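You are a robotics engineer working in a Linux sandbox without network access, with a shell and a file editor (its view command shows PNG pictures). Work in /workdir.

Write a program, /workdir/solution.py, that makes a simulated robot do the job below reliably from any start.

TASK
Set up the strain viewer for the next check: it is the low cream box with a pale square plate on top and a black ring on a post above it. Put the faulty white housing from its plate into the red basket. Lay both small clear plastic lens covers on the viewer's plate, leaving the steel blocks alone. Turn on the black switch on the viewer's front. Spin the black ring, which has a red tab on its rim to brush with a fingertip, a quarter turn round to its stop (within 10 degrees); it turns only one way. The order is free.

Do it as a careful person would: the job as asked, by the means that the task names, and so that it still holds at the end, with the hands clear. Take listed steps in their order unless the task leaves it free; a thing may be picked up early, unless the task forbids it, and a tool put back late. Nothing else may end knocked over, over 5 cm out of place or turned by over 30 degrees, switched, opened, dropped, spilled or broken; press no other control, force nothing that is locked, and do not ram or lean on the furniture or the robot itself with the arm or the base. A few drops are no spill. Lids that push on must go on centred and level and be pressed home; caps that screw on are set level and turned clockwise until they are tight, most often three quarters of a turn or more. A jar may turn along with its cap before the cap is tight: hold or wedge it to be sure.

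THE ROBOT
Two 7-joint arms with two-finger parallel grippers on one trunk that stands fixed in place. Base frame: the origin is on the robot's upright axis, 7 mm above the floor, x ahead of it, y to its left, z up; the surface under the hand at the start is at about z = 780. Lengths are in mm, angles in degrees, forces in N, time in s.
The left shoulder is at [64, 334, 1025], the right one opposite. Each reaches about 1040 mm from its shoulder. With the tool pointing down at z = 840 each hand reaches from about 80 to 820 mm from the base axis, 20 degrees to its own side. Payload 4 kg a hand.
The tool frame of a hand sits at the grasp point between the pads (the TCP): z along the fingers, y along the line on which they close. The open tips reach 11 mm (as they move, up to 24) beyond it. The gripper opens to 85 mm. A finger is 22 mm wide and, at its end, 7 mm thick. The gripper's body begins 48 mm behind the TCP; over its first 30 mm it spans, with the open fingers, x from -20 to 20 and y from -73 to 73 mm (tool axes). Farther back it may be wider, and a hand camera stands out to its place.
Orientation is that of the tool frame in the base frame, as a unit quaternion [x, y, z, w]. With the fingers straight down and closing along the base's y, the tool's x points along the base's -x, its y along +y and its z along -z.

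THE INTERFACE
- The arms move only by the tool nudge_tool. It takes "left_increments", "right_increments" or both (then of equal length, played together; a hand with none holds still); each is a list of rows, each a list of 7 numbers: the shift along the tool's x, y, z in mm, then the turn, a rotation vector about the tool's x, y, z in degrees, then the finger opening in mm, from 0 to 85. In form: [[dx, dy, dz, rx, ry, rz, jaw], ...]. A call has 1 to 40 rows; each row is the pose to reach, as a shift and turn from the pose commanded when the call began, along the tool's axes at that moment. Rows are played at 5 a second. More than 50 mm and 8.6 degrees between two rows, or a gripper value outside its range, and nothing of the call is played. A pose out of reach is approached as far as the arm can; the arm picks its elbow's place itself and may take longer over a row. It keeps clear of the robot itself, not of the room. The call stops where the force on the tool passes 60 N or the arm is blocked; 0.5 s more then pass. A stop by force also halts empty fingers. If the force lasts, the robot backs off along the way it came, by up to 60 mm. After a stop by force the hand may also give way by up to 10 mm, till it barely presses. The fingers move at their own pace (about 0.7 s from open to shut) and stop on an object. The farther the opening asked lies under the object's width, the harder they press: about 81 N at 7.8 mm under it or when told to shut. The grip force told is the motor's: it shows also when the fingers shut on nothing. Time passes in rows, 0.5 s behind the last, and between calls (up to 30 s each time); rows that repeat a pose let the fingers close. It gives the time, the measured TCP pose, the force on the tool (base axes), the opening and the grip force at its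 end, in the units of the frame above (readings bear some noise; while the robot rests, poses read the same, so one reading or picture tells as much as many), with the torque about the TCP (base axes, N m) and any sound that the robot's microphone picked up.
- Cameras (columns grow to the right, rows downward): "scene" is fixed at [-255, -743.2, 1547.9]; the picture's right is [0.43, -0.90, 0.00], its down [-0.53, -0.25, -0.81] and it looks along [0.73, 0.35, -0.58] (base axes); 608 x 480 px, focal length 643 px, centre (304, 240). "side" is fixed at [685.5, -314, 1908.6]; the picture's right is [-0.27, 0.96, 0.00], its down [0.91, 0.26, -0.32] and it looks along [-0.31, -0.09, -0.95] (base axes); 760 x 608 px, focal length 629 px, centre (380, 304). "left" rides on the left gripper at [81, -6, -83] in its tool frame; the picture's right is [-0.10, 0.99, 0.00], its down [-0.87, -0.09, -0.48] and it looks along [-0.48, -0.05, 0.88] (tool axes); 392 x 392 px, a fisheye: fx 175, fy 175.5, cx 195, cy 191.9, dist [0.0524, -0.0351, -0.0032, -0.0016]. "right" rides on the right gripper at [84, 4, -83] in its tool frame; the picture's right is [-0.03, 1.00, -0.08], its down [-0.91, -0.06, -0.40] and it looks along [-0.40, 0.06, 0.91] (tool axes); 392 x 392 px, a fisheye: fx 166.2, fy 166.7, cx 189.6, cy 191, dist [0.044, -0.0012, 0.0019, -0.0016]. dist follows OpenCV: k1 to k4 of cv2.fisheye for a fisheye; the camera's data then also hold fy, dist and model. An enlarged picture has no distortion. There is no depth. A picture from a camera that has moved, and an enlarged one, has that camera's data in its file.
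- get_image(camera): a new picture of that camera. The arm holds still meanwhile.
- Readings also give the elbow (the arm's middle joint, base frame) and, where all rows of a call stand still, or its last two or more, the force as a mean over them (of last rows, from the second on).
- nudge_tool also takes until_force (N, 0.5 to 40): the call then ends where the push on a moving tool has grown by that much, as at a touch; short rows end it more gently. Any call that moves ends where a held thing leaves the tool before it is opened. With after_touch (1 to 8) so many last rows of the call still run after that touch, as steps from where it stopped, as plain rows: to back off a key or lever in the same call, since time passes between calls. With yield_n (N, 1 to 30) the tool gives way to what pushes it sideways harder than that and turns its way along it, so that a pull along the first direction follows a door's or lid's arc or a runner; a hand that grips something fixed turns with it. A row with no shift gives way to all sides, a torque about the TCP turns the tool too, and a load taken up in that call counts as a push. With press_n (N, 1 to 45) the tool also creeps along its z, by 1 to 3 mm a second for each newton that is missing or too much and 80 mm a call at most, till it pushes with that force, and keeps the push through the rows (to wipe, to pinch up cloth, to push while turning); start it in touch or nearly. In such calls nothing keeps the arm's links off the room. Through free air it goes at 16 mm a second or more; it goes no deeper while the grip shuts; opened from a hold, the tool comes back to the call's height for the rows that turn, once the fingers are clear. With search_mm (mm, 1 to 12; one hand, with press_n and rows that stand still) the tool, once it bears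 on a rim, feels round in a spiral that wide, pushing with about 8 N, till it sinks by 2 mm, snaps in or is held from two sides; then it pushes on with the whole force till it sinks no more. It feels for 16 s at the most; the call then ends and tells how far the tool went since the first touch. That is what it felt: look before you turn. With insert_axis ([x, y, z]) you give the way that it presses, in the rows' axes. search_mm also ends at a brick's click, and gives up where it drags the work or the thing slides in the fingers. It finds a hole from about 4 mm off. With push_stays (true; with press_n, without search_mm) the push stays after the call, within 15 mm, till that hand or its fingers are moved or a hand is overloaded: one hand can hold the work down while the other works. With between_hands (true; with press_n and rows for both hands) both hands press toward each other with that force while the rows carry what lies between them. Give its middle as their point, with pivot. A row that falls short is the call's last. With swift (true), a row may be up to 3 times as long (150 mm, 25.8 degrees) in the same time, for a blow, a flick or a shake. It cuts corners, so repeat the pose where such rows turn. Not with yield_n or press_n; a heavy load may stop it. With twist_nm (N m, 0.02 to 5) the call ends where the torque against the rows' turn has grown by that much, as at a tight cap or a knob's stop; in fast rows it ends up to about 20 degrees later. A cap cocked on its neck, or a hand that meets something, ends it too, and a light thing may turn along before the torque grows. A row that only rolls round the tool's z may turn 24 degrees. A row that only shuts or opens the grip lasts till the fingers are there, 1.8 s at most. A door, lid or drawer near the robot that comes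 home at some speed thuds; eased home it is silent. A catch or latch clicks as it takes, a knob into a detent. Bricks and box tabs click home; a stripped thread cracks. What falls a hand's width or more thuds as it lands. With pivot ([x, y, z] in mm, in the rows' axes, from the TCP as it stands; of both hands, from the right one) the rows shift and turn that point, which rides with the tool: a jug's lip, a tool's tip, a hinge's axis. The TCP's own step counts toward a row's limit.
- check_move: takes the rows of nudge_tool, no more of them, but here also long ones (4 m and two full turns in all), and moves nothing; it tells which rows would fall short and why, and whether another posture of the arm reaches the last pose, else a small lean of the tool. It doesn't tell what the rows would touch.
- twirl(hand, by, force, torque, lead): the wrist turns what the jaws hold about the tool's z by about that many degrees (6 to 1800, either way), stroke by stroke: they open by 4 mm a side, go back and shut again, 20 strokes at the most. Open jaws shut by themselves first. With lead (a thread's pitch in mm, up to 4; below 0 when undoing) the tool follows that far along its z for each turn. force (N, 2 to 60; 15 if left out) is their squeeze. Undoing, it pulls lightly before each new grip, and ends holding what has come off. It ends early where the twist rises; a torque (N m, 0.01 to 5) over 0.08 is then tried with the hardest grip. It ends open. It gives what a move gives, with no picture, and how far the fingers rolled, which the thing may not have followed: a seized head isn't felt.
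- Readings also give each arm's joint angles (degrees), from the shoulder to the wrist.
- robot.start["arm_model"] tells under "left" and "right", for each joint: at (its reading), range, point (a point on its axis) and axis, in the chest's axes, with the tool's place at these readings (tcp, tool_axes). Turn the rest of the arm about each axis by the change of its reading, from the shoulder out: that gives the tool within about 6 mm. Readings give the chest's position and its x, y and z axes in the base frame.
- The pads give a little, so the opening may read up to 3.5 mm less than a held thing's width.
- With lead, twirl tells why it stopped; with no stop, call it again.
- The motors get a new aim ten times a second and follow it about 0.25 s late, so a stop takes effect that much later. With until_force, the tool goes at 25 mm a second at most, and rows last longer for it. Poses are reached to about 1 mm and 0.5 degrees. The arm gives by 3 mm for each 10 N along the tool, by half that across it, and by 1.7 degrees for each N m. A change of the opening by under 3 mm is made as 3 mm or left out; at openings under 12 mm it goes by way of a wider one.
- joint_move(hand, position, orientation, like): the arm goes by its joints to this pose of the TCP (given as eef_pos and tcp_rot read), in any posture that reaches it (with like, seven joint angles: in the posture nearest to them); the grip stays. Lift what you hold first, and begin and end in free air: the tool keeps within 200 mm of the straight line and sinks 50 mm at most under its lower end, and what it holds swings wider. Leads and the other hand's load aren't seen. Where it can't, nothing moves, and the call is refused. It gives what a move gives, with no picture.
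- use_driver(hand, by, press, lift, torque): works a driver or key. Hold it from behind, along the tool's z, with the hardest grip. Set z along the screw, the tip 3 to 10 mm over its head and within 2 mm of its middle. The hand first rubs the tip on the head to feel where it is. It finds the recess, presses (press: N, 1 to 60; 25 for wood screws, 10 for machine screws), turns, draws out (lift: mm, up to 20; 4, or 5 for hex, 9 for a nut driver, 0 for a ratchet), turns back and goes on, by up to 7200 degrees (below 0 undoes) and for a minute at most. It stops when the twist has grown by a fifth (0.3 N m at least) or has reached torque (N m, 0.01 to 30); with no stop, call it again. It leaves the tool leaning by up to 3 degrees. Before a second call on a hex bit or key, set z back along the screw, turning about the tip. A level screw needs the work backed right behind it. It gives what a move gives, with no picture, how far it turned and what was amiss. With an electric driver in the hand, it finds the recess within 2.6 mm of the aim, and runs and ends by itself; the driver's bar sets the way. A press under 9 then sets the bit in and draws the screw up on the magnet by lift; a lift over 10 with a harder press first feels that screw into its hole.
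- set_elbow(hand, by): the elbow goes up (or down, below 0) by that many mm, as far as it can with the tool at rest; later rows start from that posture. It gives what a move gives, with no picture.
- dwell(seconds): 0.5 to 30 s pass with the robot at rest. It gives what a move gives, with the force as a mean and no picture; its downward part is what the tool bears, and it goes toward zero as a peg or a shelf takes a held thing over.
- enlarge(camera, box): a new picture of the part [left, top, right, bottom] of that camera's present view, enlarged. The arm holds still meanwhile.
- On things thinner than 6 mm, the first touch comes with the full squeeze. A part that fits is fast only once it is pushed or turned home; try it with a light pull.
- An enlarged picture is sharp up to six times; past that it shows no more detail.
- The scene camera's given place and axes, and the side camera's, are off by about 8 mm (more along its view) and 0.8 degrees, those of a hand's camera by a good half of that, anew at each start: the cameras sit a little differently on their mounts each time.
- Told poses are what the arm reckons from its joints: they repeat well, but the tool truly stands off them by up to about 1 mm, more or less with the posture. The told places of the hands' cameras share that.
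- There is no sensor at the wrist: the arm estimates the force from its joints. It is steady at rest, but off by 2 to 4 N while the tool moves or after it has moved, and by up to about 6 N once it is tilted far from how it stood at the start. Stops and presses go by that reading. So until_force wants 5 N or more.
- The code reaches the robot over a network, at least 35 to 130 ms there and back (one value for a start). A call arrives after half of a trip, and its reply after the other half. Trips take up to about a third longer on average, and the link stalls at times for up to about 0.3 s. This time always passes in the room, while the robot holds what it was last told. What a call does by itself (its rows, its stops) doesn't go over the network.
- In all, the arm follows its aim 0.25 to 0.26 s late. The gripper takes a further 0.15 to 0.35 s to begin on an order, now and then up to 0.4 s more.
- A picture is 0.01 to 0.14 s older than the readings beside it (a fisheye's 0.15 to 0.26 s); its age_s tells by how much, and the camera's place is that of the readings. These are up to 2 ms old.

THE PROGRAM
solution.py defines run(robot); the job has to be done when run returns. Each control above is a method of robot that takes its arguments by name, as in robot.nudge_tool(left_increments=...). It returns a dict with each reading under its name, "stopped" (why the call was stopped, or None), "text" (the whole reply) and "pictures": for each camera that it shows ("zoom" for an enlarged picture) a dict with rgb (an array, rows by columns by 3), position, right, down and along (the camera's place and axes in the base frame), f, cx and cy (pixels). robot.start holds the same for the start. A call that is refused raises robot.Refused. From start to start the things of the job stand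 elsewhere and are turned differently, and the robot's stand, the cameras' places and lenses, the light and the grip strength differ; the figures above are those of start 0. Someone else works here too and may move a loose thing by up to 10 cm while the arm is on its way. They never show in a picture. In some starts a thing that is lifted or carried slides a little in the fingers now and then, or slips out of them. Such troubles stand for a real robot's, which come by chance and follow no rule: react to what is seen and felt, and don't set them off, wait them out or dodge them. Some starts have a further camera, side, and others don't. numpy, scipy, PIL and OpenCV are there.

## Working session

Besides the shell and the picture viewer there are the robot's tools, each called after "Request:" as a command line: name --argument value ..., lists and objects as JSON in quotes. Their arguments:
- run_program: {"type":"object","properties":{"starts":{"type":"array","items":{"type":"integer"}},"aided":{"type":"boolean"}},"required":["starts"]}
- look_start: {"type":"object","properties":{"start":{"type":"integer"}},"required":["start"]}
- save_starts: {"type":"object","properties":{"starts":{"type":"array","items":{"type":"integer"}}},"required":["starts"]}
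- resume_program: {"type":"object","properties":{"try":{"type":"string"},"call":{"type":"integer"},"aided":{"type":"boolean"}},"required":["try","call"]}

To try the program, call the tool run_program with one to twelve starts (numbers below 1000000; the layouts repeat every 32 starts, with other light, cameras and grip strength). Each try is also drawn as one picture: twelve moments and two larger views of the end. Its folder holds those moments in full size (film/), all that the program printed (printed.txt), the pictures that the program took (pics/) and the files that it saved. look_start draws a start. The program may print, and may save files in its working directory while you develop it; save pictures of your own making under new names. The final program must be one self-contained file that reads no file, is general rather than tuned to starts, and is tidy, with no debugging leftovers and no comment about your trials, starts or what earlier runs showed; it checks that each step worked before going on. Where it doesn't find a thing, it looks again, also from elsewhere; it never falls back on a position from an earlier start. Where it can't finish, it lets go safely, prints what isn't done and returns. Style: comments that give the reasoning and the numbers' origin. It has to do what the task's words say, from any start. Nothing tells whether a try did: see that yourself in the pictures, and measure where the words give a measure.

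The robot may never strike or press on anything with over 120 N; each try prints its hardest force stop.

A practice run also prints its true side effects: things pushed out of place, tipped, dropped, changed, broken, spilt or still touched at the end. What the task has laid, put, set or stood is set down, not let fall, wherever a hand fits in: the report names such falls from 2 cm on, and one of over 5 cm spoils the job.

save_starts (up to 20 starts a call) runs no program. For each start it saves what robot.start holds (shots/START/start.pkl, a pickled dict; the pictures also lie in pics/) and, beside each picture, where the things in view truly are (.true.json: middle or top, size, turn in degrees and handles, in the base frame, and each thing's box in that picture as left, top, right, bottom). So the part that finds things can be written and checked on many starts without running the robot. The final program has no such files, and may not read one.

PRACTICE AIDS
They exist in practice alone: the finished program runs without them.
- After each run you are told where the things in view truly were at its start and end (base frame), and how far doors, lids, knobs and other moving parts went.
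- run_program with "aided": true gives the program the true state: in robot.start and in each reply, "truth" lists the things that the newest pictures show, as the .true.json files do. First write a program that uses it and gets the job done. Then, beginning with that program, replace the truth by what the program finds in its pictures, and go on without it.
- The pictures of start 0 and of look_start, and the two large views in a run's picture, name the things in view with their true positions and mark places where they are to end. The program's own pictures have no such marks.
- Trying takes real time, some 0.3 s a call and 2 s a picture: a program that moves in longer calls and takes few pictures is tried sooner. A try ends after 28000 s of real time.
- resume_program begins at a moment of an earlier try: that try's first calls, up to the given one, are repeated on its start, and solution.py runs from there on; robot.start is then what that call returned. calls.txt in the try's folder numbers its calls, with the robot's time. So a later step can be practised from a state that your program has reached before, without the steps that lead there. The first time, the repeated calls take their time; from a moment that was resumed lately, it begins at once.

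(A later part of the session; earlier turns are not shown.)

View /workdir/dev/m1.png

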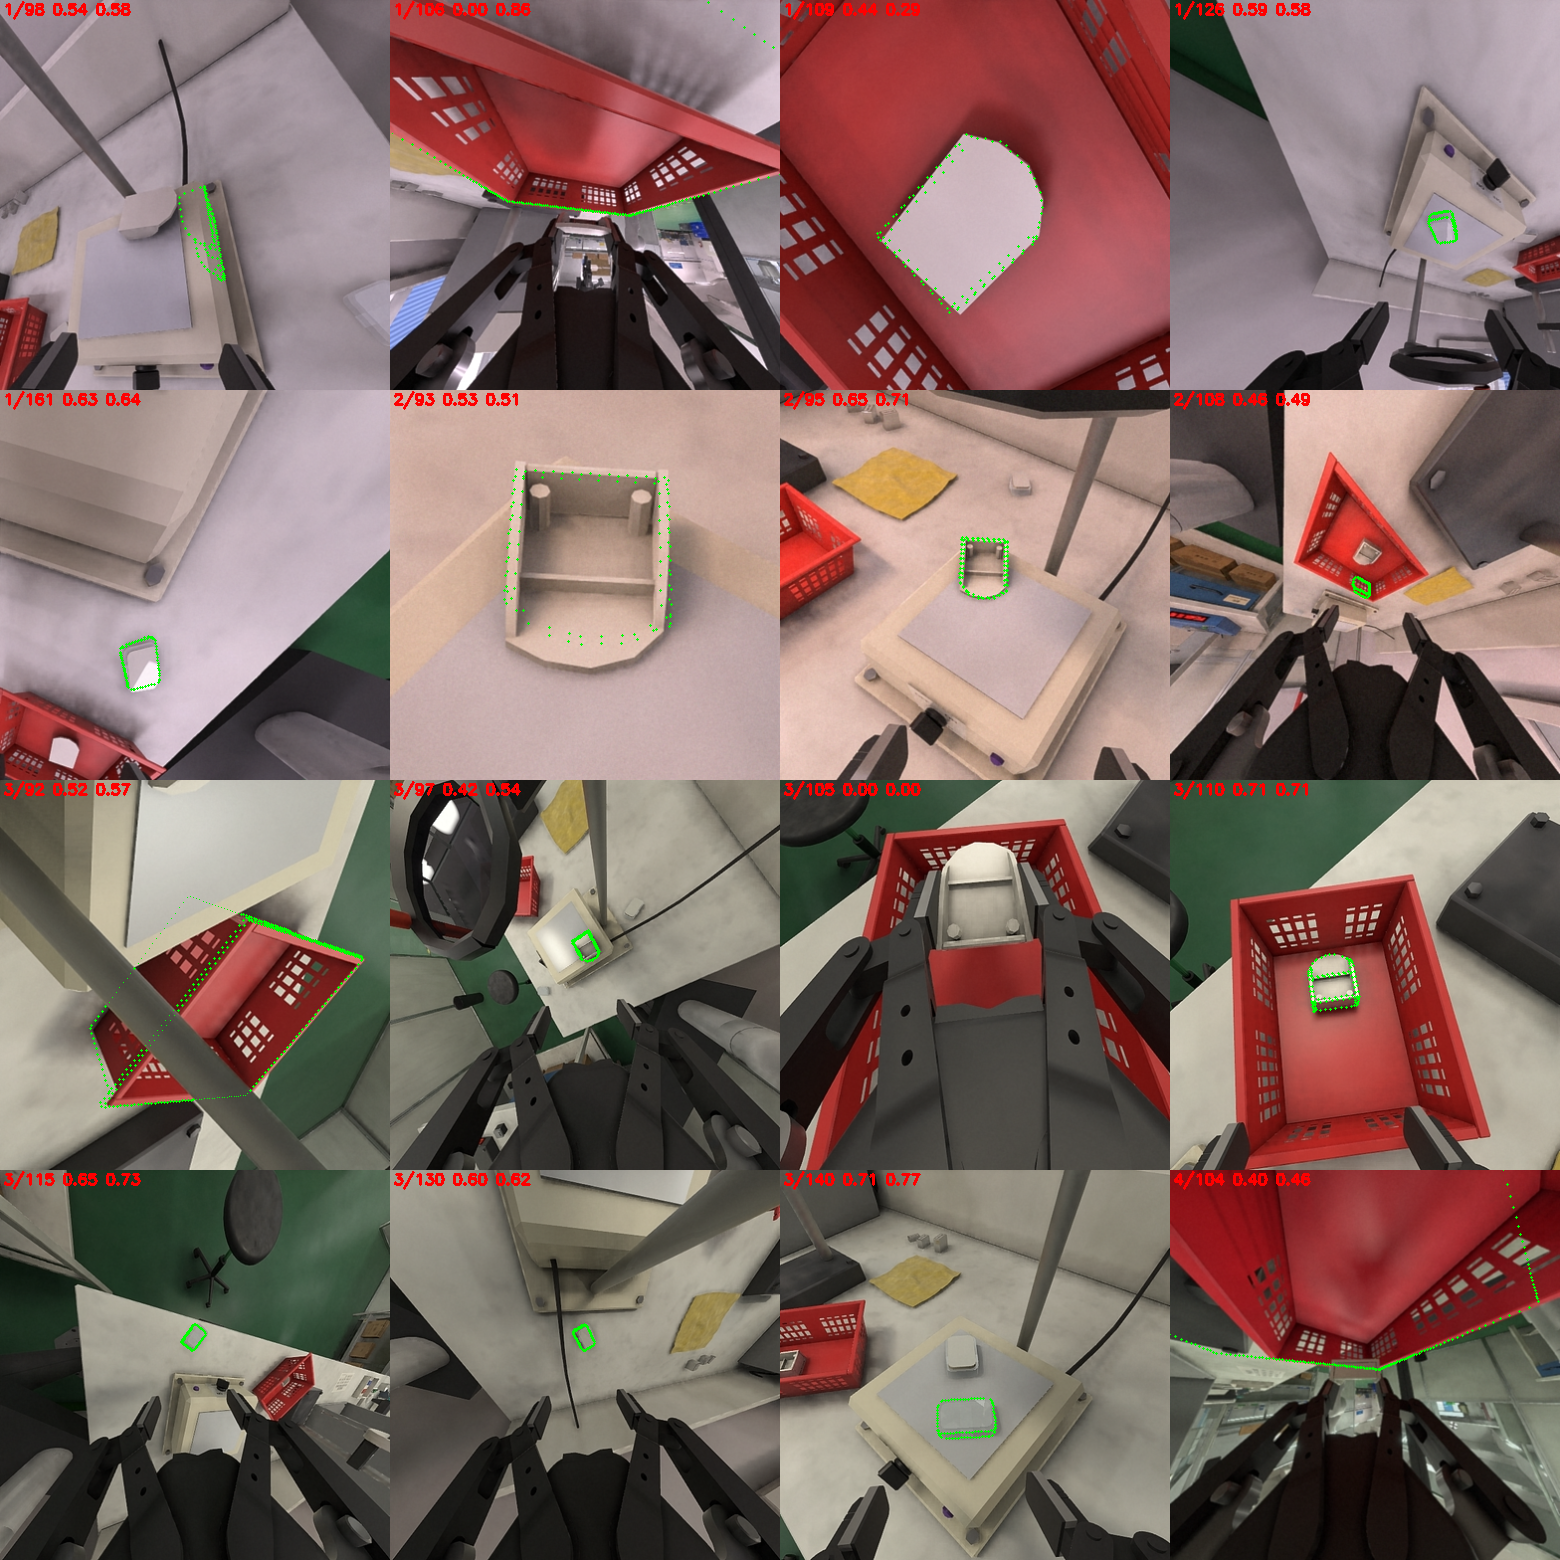

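```bash
cd /workdir/dev && ls -la . src && cat build.sh && wc -l src/*.py
```

```text
.:
total 4660
drwxr-xr-x 3 agent agent    4096 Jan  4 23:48 .
drwxr-xr-x 7 agent agent    4096 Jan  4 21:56 ..
-rw-r--r-- 1 agent agent     401 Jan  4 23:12 a.txt
-rw-r--r-- 1 agent agent    6035 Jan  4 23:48 aided.py
-rw-r--r-- 1 agent agent     288 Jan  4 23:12 b.txt
-rwxr-xr-x 1 agent agent      85 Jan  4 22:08 build.sh
-rw-r--r-- 1 agent agent    9826 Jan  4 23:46 calib.pkl
-rw-r--r-- 1 agent agent    1919 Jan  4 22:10 dbg.py
-rw-r--r-- 1 agent agent    4370 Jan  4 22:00 ef.py
-rw-r--r-- 1 agent agent    2930 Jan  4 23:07 fake.py
-rw-r--r-- 1 agent agent    2645 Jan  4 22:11 feas.py
-rw-r--r-- 1 agent agent    3109 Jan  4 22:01 fitv.py
-rw-r--r-- 1 agent agent   90386 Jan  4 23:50 lib.py
-rw-r--r-- 1 agent agent     454 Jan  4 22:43 logs.py
-rw-r--r-- 1 agent agent 3265751 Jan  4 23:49 m1.png
-rw-r--r-- 1 agent agent 1231537 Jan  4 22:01 m2.png
-rw-r--r-- 1 agent agent    1802 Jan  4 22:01 meas.py
-rw-r--r-- 1 agent agent     389 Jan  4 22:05 meas2.py
-rw-r--r-- 1 agent agent     706 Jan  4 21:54 mont.py
-rw-r--r-- 1 agent agent    4364 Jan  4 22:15 probe1.py
-rw-r--r-- 1 agent agent     855 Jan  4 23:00 probe2.py
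-rw-r--r-- 1 agent agent     751 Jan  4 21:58 rel.py
-rw-r--r-- 1 agent agent    1673 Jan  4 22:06 room.py
drwxr-xr-x 2 agent agent    4096 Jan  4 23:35 src
-rw-r--r-- 1 agent agent   15710 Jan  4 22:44 st.py
-rw-r--r-- 1 agent agent     239 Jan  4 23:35 sub.py
-rw-r--r-- 1 agent agent    1260 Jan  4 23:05 t1.py
-rw-r--r-- 1 agent agent    1247 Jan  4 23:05 t2.py
-rw-r--r-- 1 agent agent    1243 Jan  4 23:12 t3.py
-rw-r--r-- 1 agent agent    1418 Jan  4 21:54 truths.py
-rw-r--r-- 1 agent agent    1486 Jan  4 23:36 v1.py
-rw-r--r-- 1 agent agent    1710 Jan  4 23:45 v2.py
-rw-r--r-- 1 agent agent    1368 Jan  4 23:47 v3.py
-rw-r--r-- 1 agent agent    1955 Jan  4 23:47 v4.py
-rw-r--r-- 1 agent agent    2305 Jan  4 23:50 v5.py
-rw-r--r-- 1 agent agent    1467 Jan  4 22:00 vis0.py
-rw-r--r-- 1 agent agent    1784 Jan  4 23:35 vt.py

src:
total 120
drwxr-xr-x 2 agent agent  4096 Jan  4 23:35 .
drwxr-xr-x 3 agent agent  4096 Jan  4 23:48 ..
-rw-r--r-- 1 agent agent  2686 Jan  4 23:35 10_base.py
-rw-r--r-- 1 agent agent  8970 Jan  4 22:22 20_arm.py
-rw-r--r-- 1 agent agent  3403 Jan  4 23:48 30_shapes.py
-rw-r--r-- 1 agent agent  5882 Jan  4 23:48 35_looks.py
-rw-r--r-- 1 agent agent 10052 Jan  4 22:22 40_plan.py
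-rw-r--r-- 1 agent agent  5605 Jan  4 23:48 45_scene.py
-rw-r--r-- 1 agent agent  9778 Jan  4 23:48 50_strokes.py
-rw-r--r-- 1 agent agent  3747 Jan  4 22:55 55_body.py
-rw-r--r-- 1 agent agent  8881 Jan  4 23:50 60_camera.py
-rw-r--r-- 1 agent agent  8654 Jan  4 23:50 65_match.py
-rw-r--r-- 1 agent agent 22728 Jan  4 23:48 80_job.py
#!/bin/bash
cd /workdir/dev; cat src/*.py > lib.py; cat lib.py "$@" > ../solution.py
   92 src/10_base.py
  152 src/20_arm.py
   73 src/30_shapes.py
  106 src/35_looks.py
  176 src/40_plan.py
  102 src/45_scene.py
  160 src/50_strokes.py
   83 src/55_body.py
  151 src/60_camera.py
  166 src/65_match.py
  428 src/80_job.py
 1689 total
```

```bash
cd /workdir/dev && cat src/10_base.py src/20_arm.py src/30_shapes.py src/35_looks.py
```

```text
import itertools
from collections import namedtuple
from functools import cached_property, partial

import cv2
import numpy as np
from scipy.ndimage import gaussian_filter1d
from scipy.spatial import ConvexHull
from scipy.spatial.transform import Rotation

# ----------------------------------------------------------------------------------------------
# Geometry helpers. Lengths are in mm; a pose is a 4 x 4 matrix in the base frame.
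# ----------------------------------------------------------------------------------------------

EX, EY, EZ = np.eye(3)


def unit(v):
    v = np.asarray(v, float)
    return v / (np.linalg.norm(v, axis=-1, keepdims=True) + 1e-12)


def spin(axis, degrees):
    return Rotation.from_rotvec(unit(axis) * np.radians(degrees)).as_matrix()


def heading(degrees):
    return np.array([np.cos(np.radians(degrees)), np.sin(np.radians(degrees)), 0.0])


def pose(axes, origin):
    out = np.zeros(np.shape(axes)[:-2] + (4, 4))
    out[..., :3, :3], out[..., :3, 3], out[..., 3, 3] = axes, origin, 1.0
    return out


def tool_pose(y, z, origin):
    """The tool with its fingers along z, closing along y."""
    return pose(np.column_stack([np.cross(y, z), y, z]), origin)


def told_pose(picture):
    return pose(np.column_stack([picture[k] for k in ("right", "down", "along")]), picture["position"])


def shifted(frame, by):
    return pose(frame[:3, :3], frame[:3, 3] + by)


def apply(frame, points):
    return np.asarray(points, float) @ frame[:3, :3].T + frame[:3, 3]


def corners(low, high):
    return np.array(list(itertools.product(*zip(low, high))), float)


def degrees_apart(a, b):
    """The angle between two poses' axes."""
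    return np.degrees(np.arccos(np.clip(((a[:3, :3] * b[:3, :3]).sum() - 1) / 2, -1, 1)))


class Place(namedtuple("Place", "x y z yaw scale pitch roll", defaults=(0.0, 0.0))):
    """Where a thing is: the middle of its foot, its turn (degrees) and its size against the model."""

    @property
    def foot(self):
        return np.array(self[:3])

    @property
    def axes(self):
        return Rotation.from_euler("ZYX", [self.yaw, self.pitch, self.roll], degrees=True).as_matrix()

    @property
    def level(self):
        """Its pose, without any pitch and roll."""
        return pose(spin(EZ, self.yaw), self.foot)

    def moved(self, by):
        return Place(*(self.foot + by), *self[3:])

    def to_base(self, points):
        return self.scale * np.asarray(points, float) @ self.axes.T + self.foot

    def to_model(self, points):
        return (np.asarray(points, float) - self.foot) @ self.axes / self.scale


class Trouble(Exception):
    """A step didn't work; the message says why."""


# ----------------------------------------------------------------------------------------------
# The arm: kinematics from robot.start["arm_model"], and its outline as spheres.
# ----------------------------------------------------------------------------------------------

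PAD_HALF = 11.0       # half of a finger's 22 mm
WIDE_OPEN = 85.0
# The whole hand and wrist in a few generous spheres: rows of x, y, z, radius in the tool frame.
HAND_BULK = np.array([(0, 0, -15, 65), (0, 0, -70, 75), (40, 0, -130, 80), (0, 0, -220, 50), (0, 0, -300, 65)], float)


def tip_reach(opening):
    """How far the tips stand beyond the TCP. The fingers swing on 57 mm links, which gives the
    stated 11 mm when open and 24 mm when shut."""
    return np.sqrt(57.15 ** 2 - (opening / 2 - 5.5) ** 2) - 32.5


def finger_spheres(opening):
    """The pads and their backing, true to size."""
    tip, y = tip_reach(opening), opening / 2
    one = [(x, y + 3.5, tip - back, 3.5) for x in (-8, 8) for back in (3, 12, 22, 33)]
    one += [(0, y + 3.5, tip - 3, 3.5)] + [(0, y + 7, tip - back, 7) for back in (11, 22, 33)]
    return np.vstack([one, np.array(one) * [1, -1, 1, 1]])


def body_spheres(opening, camera):
    """The rest of the hand, read off pictures of it and made about 2 mm too large."""
    tip, y = tip_reach(opening), opening / 2
    outer, crank = np.array([y + 25, tip - 51]), np.array([56 + opening / 12, -63 - opening / 3.6])
    side = [(x, y + 7.5, tip - 46, 9) for x in (-8, 8)]                                   # knuckles
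    side += [(x, *(outer + t * (crank - outer)), 10) for x in (-6, 6) for t in (0, 0.5, 1)]  # outer links
    side += [(0, y / 2 + 10, tip / 2 - 63, 20), (0, 22, -82, 22)]                         # palm
    side += [(*(26 * heading(a))[:2], -113, 15) for a in (22, 67, 113, 158)]              # the body's rim
    side += [(-46, 14, z, 11) for z in (-90, -112)]                 # box on the side away from the camera
    side += [(x, y, -151, 16) for x, y in ((42, 35), (62, 35), (62, 12))]    # white module behind the camera
    middle = [(0, 0, z, 40) for z in range(-130, -221, -18)] + [(-40, 0, -101, 16), (55, 0, -115, 12)]
    cube = apply(camera, list(itertools.product((-7, 7), (-7, 7), (-23, -9))))     # 26 mm, behind the lens
    return np.vstack([side, np.array(side) * [1, -1, 1, 1], middle, np.column_stack([cube, np.full(8, 9.5)])])


class Arm:
    """Joint angles are in radians here; every method works on many postures at once."""

    def __init__(self, hand, start):
        model = start["arm_model"][hand]
        chest = pose(np.transpose(start["chest axes"]), start["chest position"])
        self.hand = hand
        self.at = np.radians(model["at"])
        self.low, self.high = np.radians(model["range"]).T
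        self.points = apply(chest, model["point"])
        self.axes = unit(np.array(model["axis"]) @ chest[:3, :3].T)
        tool_axes = Rotation.from_matrix(np.transpose(model["tool_axes"])).as_matrix()
        self.tool = chest @ pose(tool_axes, model["tcp"])
        # With all joints at zero the arm stands straight up and its axes lie along z and y in turn.
        tool, points, axes = (a[0] for a in self.forward(np.zeros(7)))
        self.signs = np.sign(axes[:, 1] + axes[:, 2])
        self.zero_axes = tool[:3, :3]
        self.shoulder = np.array([*points[0, :2], points[1, 2]])
        self.upper, self.fore, self.wrist = np.diff([*points[1::2, 2], tool[2, 3]])
        self.camera = np.linalg.inv(self.read_pose(start)) @ told_pose(start["pictures"][hand])

    def read_pose(self, reading):
        axes = Rotation.from_quat(reading[self.hand + "_tcp_rot"]).as_matrix()
        return pose(axes, reading[self.hand + "_eef_pos"])

    def read_joints(self, reading):
        return np.radians(reading[self.hand + "_joint angles"])

    def forward(self, q):
        """The tool's pose, and each joint's point and axis."""
        q = np.atleast_2d(q) - self.at
        points, axes = np.empty((2, len(q), 7, 3))
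        turned, shift = np.tile(np.eye(3), (len(q), 1, 1)), np.zeros((len(q), 3))
        for i in range(7):
            points[:, i], axes[:, i] = turned @ self.points[i] + shift, turned @ self.axes[i]
            k, angle = np.cross(np.eye(3), self.axes[i]), q[:, i, None, None]
            turned = turned @ (np.eye(3) + np.sin(angle) * k + (1 - np.cos(angle)) * (k @ k))
            shift = points[:, i] - turned @ self.points[i]
        return pose(turned, shift) @ self.tool, points, axes

    def follow(self, q, goals, rounds=4):
        """The postures that reach the goals with the least joint motion, and whether they do.
        Turns are weighed by the hand's length, 300 mm."""
        for round_ in range(rounds + 1):
            tool, points, axes = self.forward(q)
            turn = np.cross(tool[:, :3, :3], goals[:, :3, :3], axis=1).sum(2) / 2
            error = np.hstack([goals[:, :3, 3] - tool[:, :3, 3], 300 * turn])
            if round_ == rounds:
                return q, np.linalg.norm(error, axis=1) < 2.0
            effect = np.concatenate([np.cross(axes, tool[:, None, :3, 3] - points), 300 * axes], axis=2)
            normal = effect.transpose(0, 2, 1) @ effect + 25 * np.eye(6)
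            q = q + np.clip((effect @ np.linalg.solve(normal, error[..., None]))[..., 0], -0.5, 0.5)

    def slack(self, q):
        """Degrees left to the nearest joint limit."""
        return np.degrees(np.minimum(q - self.low, self.high - q).min(-1))

    def wrist_offset(self, goals):
        return goals[..., :3, 3] - self.wrist * goals[..., :3, 2] - self.shoulder

    def may_reach(self, goals):
        """The elbow's limit of 145 degrees keeps the wrist some 245 mm from the shoulder."""
        distance = np.linalg.norm(self.wrist_offset(goals), axis=-1)
        return (distance > 250) & (distance < self.upper + self.fore - 3)

    def postures(self, goals):
        """All ways to reach each goal: the elbow swung round in steps, the shoulder and the wrist
        flipped or not. The closed form leaves out the links' small offsets; follow() adds them."""
        swings = np.radians(np.arange(-90, 91, 22.5))
        index = np.repeat(np.arange(len(goals)), len(swings))
        swing = np.tile(swings, len(goals))[:, None]
        offset = self.wrist_offset(goals[index])
        distance, way = np.linalg.norm(offset, axis=1, keepdims=True), unit(offset)
        along = (distance ** 2 + self.upper ** 2 - self.fore ** 2) / (2 * distance)
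        up = unit(EZ - way * way[:, 2:])
        out = np.cos(swing) * up + np.sin(swing) * np.cross(way, up)
        elbow = way * along + out * np.sqrt(np.maximum(self.upper ** 2 - along ** 2, 1))
        upper, fore = unit(elbow), unit(offset - elbow)
        hinge = unit(np.cross(upper, fore)) * self.signs[3]
        bend = np.arccos(np.clip((upper * fore).sum(1), -1, 1)) * self.signs[3]

        def ball_joint(m):
            angles = np.column_stack([np.arctan2(m[:, 1, 2], m[:, 0, 2]), np.arccos(np.clip(m[:, 2, 2], -1, 1)),
                                      np.arctan2(m[:, 2, 1], -m[:, 2, 0])])
            return angles, angles * [1, -1, 1] + [np.pi, 0, np.pi]

        shoulders = ball_joint(np.stack([np.cross(hinge, upper), hinge, upper], axis=2))
        to_fore = np.stack([np.cross(hinge, fore), hinge, fore], axis=1)
        wrists = ball_joint(to_fore @ goals[index, :3, :3] @ self.zero_axes.T)
        q = np.vstack([np.column_stack([s, bend, w]) for s in shoulders for w in wrists]) * self.signs
        q, index = (q + np.pi) % (2 * np.pi) - np.pi, np.tile(index, 4)
        inside = self.slack(q) > 0
        return q[inside], index[inside]

    def link_spheres(self, tool, points, axes):
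        """Centres and radii along the upper arm, the forearm and the wrist. The links are 90 mm
        thick, more at the hinges; the radii allow for an elbow that picks its own place."""
        shoulder, elbow, wrist = points[:, 1], points[:, 3], points[:, 5]
        spheres = [(shoulder + t * (elbow - shoulder), 62) for t in (0.2, 0.4, 0.6, 0.8)]
        spheres += [(elbow + side * axes[:, 3], 70) for side in (-30, 30)]
        spheres += [(elbow + t * (wrist - elbow), 60) for t in (0.22, 0.42, 0.62, 0.82)]
        spheres += [(wrist + side * axes[:, 5], 55) for side in (-25, 25)]
        spheres += [(wrist + ahead * tool[:, :3, 2], radius) for ahead, radius in ((35, 60), (65, 50))]
        return np.stack([s[0] for s in spheres], axis=1), np.array([s[1] for s in spheres], float)

    def outline(self, reading, hand=HAND_BULK):
        """The whole arm as it stands, as rows of x, y, z, radius in the base frame."""
        hand = np.column_stack([apply(self.read_pose(reading), hand[:, :3]), hand[:, 3]])
        centres, radii = self.link_spheres(*self.forward(self.read_joints(reading)))
        column = [(*(self.shoulder - down * EZ), 65) for down in (0, 80, 160, 240)]
        return np.vstack([column, np.column_stack([centres[0], radii]), hand])


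# ----------------------------------------------------------------------------------------------
# Shapes. They were measured on rectified pictures and are given at the workplace's middle size;
# the whole workplace is up to 8 percent larger or smaller, and that factor is found with the
# viewer. The viewer's frame: origin on the bench under the plate's middle, x from its front to
# its back, z up.
# ----------------------------------------------------------------------------------------------

BENCH_HEIGHT = 820.0
BENCH = (-260.0, -300.0, 470.0, 780.0)     # the top from its edges to the upstand and the light booth
FOOT_TOP, BOX_TOP, PLATE_TOP = 14.0, 90.0, 92.0
RING_MIDDLE = np.array([-5.0, 0.0, 283.0])
RING_TOP, TAB_TOP, TAB_ORBIT, TAB_RADIUS = 291.0, 325.0, 60.0, 7.2
SWITCH_HUB = np.array([-108.0, 0.0, 52.0])  # where the paddle leaves its collar
PADDLE_THICKNESS = 10.0
BASKET_FLOOR = 4.0

# What the arm keeps off: name, lowest corner, highest corner and the radius of the upright edges.
# The viewer is bolted to the bench, so the other fixtures are given in its frame too.
FIXTURES = [
    ("bench", (-260, -300, -800), (490, 2500, 0), 0),
    ("box", (-100, -100, 0), (100, 100, PLATE_TOP), 0),
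    ("foot", (-120, -120, 0), (160, 120, 17), 0),
    ("post", (115, -10, 0), (135, 10, 300), 10),
    ("post", (65, -12, 275), (135, 12, 290), 0),
    ("ring", (-72, -67, 275), (62, 67, RING_TOP), 67),
    ("switch", (-129, -14, 38), (-100, 14, 66), 0),
    ("lead", (100, -78, 28), (170, -64, 56), 0),
    ("lead", (170, -84, 16), (240, -68, 44), 0),
    ("lead", (240, -88, 0), (380, -70, 34), 0),
    ("lead", (380, -88, 0), (470, -70, 70), 0),
    ("gauge", (-100, 470, 0), (140, 630, 40), 0),
    ("gauge", (-55, 510, 0), (135, 590, 355), 0),
    ("steel blocks", (340, 440, 0), (450, 660, 35), 0),
    ("light booth", (-20, 780, 0), (470, 1500, 530), 0),
    ("upstand", (465, -305, 0), (600, 2500, 160), 0),
    ("window sill", (470, 200, 0), (600, 2500, 1500), 0),
    ("wall", (545, -2500, -800), (900, 2500, 1500), 0),
    ("second bench", (-2500, -1500, -800), (-470, -470, 10), 0),
    ("second bench", (-2500, -1500, 0), (-520, -560, 700), 0),
]

# The robot's own stand in the base frame, 20 mm too large: beam, mast and head.
STAND = [
    ("stand", (-110, -490, 0), (195, 490, 760), 0),
    ("stand", (-90, -55, 740), (20, 55, 1500), 30),
    ("stand", (-160, -150, 1440), (100, 150, 1800), 30),
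]


def tab_position(turn):
    """The tab points to the viewer's front at 0 and goes round anticlockwise, seen from above."""
    return RING_MIDDLE * [1, 1, 0] - TAB_ORBIT * heading(turn)


def tab_block(turn):
    x, y, _ = tab_position(turn)
    return [("tab", (x - 8, y - 8, RING_TOP), (x + 8, y + 8, TAB_TOP), 8)]


def solid_block(name, size):
    return [(name, size * [-0.5, -0.5, 0], size * [0.5, 0.5, 1], 5)]


def basket_blocks():
    """The walls flare from a floor of 190 x 130 to the rim; each is taken as three steps."""
    blocks = [("basket floor", (-95, -65, 0), (95, 65, BASKET_FLOOR), 0)]
    for low, high, inner, outer in ((0, 20, 0, 12), (20, 40, 5, 17), (40, 61, 10, 23)):
        x0, x1, y0, y1 = 95 + inner, 95 + outer, 65 + inner, 65 + outer
        for a, b in (((x0, -y1), (x1, y1)), ((-x1, -y1), (-x0, y1)), ((-x1, y0), (x1, y1)), ((-x1, -y1), (x1, -y0))):
            blocks.append(("basket", (*a, low), (*b, high), 0))
    return blocks


# ----------------------------------------------------------------------------------------------
# How things look. White and clear parts on a pale bench have no colour to go by under changing
# light, but their edges are sharp; so each thing is a few convex solids whose edges are sought.
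# ----------------------------------------------------------------------------------------------

PALE, DARK, RED = (0, 0), (1, 0), (0, 1)
# The least bend, in degrees, at which an edge inside the outline shows. Black parts show none.
CRISP, ROUND, BLACK = 35, 80, 180


class Shape:
    """solids: pairs of corner points and one of the bends above. marks: pairs of points and their tone."""

    def __init__(self, solids, marks=()):
        self.solids, self.planes, ends, faces, creases = solids, [], [], [], []
        for points, bend in solids:
            hull = ConvexHull(points)
            self.planes.append(np.unique(hull.equations.round(4), axis=0))
            for (face, corner), other in np.ndenumerate(hull.neighbors):
                cos = hull.equations[face, :3] @ hull.equations[other, :3]
                if face < other and cos < 0.9995:
                    ends.append(hull.points[np.delete(hull.simplices[face], corner)])
                    faces.append(hull.equations[[face, other]])
                    creases.append(cos < np.cos(np.radians(bend)))
        self.ends, self.faces, self.creases = np.array(ends), np.array(faces), np.array(creases)
        self.marks = np.array([(*point, *tone) for points, tone in marks for point in points]).reshape(-1, 5)
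        self.points = np.vstack([points for points, _ in solids])
        self.size = np.ptp(self.points, axis=0)

    def hides(self, eye, points):
        """Whether the ray from each point to the eye goes more than 0.2 mm deep through a solid."""
        hidden = np.zeros(len(points), bool)
        for planes in self.planes:
            outside, rate = points @ planes[:, :3].T + planes[:, 3] + 0.2, (eye - points) @ planes[:, :3].T + 1e-9
            crossing = -outside / rate
            hidden |= np.where(rate < 0, crossing, 0).max(1, initial=0) < np.where(rate > 0, crossing, 1).min(1, initial=1)
        return hidden

    def edges(self, eye, count):
        """Up to count points spread over the edges that show from the eye, and the piece of edge at each."""
        facing = self.faces[..., :3] @ eye + self.faces[..., 3] > 0
        first, last = self.ends[(facing.sum(1) == 1) | (facing.all(1) & self.creases)].transpose(1, 0, 2)
        lengths = np.cumsum([0, *np.linalg.norm(last - first, axis=1)])
        at = (np.arange(count) + 0.5) * lengths[-1] / count
        edge = np.searchsorted(lengths, at) - 1
        ways = unit(last - first)[edge]
        points = first[edge] + ways * (at - lengths[edge])[:, None]
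        shown = ~self.hides(eye, points)
        return points[shown], ways[shown] * lengths[-1] / count

    def lying(self, pitch, roll):
        """The same thing on another face, with the middle of its foot at the origin again."""
        axes = Place(0, 0, 0, 0, 1, pitch, roll).axes
        points = self.points @ axes.T
        foot = points.min(0) + np.ptp(points, axis=0) * [0.5, 0.5, 0]
        return Shape([(part @ axes.T - foot, bend) for part, bend in self.solids])


def slab(outline, *heights):
    return np.array([(x, y, z) for x, y in outline for z in heights], float)


def disc(x, y, radius, sides=16):
    return [(x, y) + radius * heading(angle)[:2] for angle in np.arange(sides) * 360 / sides]


def rounded(half_x, half_y, radius):
    return [p for sx in (-1, 1) for sy in (-1, 1) for p in disc(sx * (half_x - radius), sy * (half_y - radius), radius)]


def chamfered(low, high, by):
    return np.vstack([corners(low + inset, high - inset) for inset in by * (1 - np.eye(3))])


TAB = slab(disc(-TAB_ORBIT, 0, TAB_RADIUS), RING_TOP, TAB_TOP)
PADDLE = chamfered((-20, -PADDLE_THICKNESS / 2, -15), (0, PADDLE_THICKNESS / 2, 15), 2)
COLLAR = slab(disc(0, 0, 10.7), 0, 8)[:, [2, 0, 1]]

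TAB_SHAPE = Shape([(TAB, ROUND)], [(slab(disc(-TAB_ORBIT, 0, 3, 3), 297, 308, 319), RED)])    # about the ring's axis
SWITCH_SHAPE = Shape([(PADDLE, BLACK), (COLLAR, BLACK)], [(corners((-14, -1, -9), (-6, 1, 9)), DARK)])    # about its hub
VIEWER_SHAPE = Shape(
    [(corners((-70, -70, BOX_TOP), (70, 70, PLATE_TOP)), CRISP),
     (chamfered((-100, -100, FOOT_TOP), (100, 100, BOX_TOP), 8), CRISP),
     (chamfered((-120, -120, 0), (160, 120, FOOT_TOP), 3), CRISP),
     (slab(disc(125, 0, 9), FOOT_TOP, 299), ROUND),
     (chamfered((65, -12, 275), (135, 12, 290), 3), BLACK),
     (np.vstack([slab(disc(0, 0, 66.8, 12), -4, 4), slab(disc(0, 0, 60, 12), -8, 8)]) + RING_MIDDLE, BLACK),
     *((slab(disc(x, y, 7.5), FOOT_TOP, 19), BLACK) for x in (-104, 144) for y in (-104, 104))],
    [(slab(disc(0, 0, 56, 7), 0) + RING_MIDDLE, DARK), (slab([(85, 0), (98, 0), (111, 0)], 283), DARK),
     (slab(disc(0, 0, 80, 8), BOX_TOP), PALE)])

BASKET_SHAPE = Shape(
    [(corners((-118, -88, 58), (118, 88, 61)), CRISP),
     (np.vstack([corners((-93, -64, 0), (93, 64, 0)), corners((-111, -81, 59), (111, 81, 59))]), BLACK)],
    [(slab(itertools.product((-80, -30, 30, 80), (-45, 0, 45)), 30), RED)])

COVER_SHAPE = Shape([(slab(rounded(26.7, 17.8, 6), 0, 12.5), ROUND), (slab(rounded(24, 15, 6), 11.5, 16), ROUND)])

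HOUSING_SHAPE = Shape(     # floor, left wall, right wall, end wall, rib
    [(slab([(-33, -23.5), (-33, 23.5), (18, 23.5), (29.3, 14.7), (33.7, 2), (32.3, -12.5), (24, -23.5)], 0, 3), ROUND),
     (slab([(-33.5, 0), (-33.5, 20), (-10, 20), (2, 17.5), (12, 11), (18, 2), (18, 0)], 21, 24)[:, [0, 2, 1]], ROUND),
     (slab([(-33.5, 0), (-33.5, 20), (0, 20), (10, 17), (19, 11), (24, 3.5), (24, 0)], -24, -21)[:, [0, 2, 1]], ROUND),
     (corners((-33.5, -23.5, 0), (-30.5, 23.5, 19.7)), ROUND),
     (corners((1, -22, 2), (3, 22, 10)), ROUND)])
```

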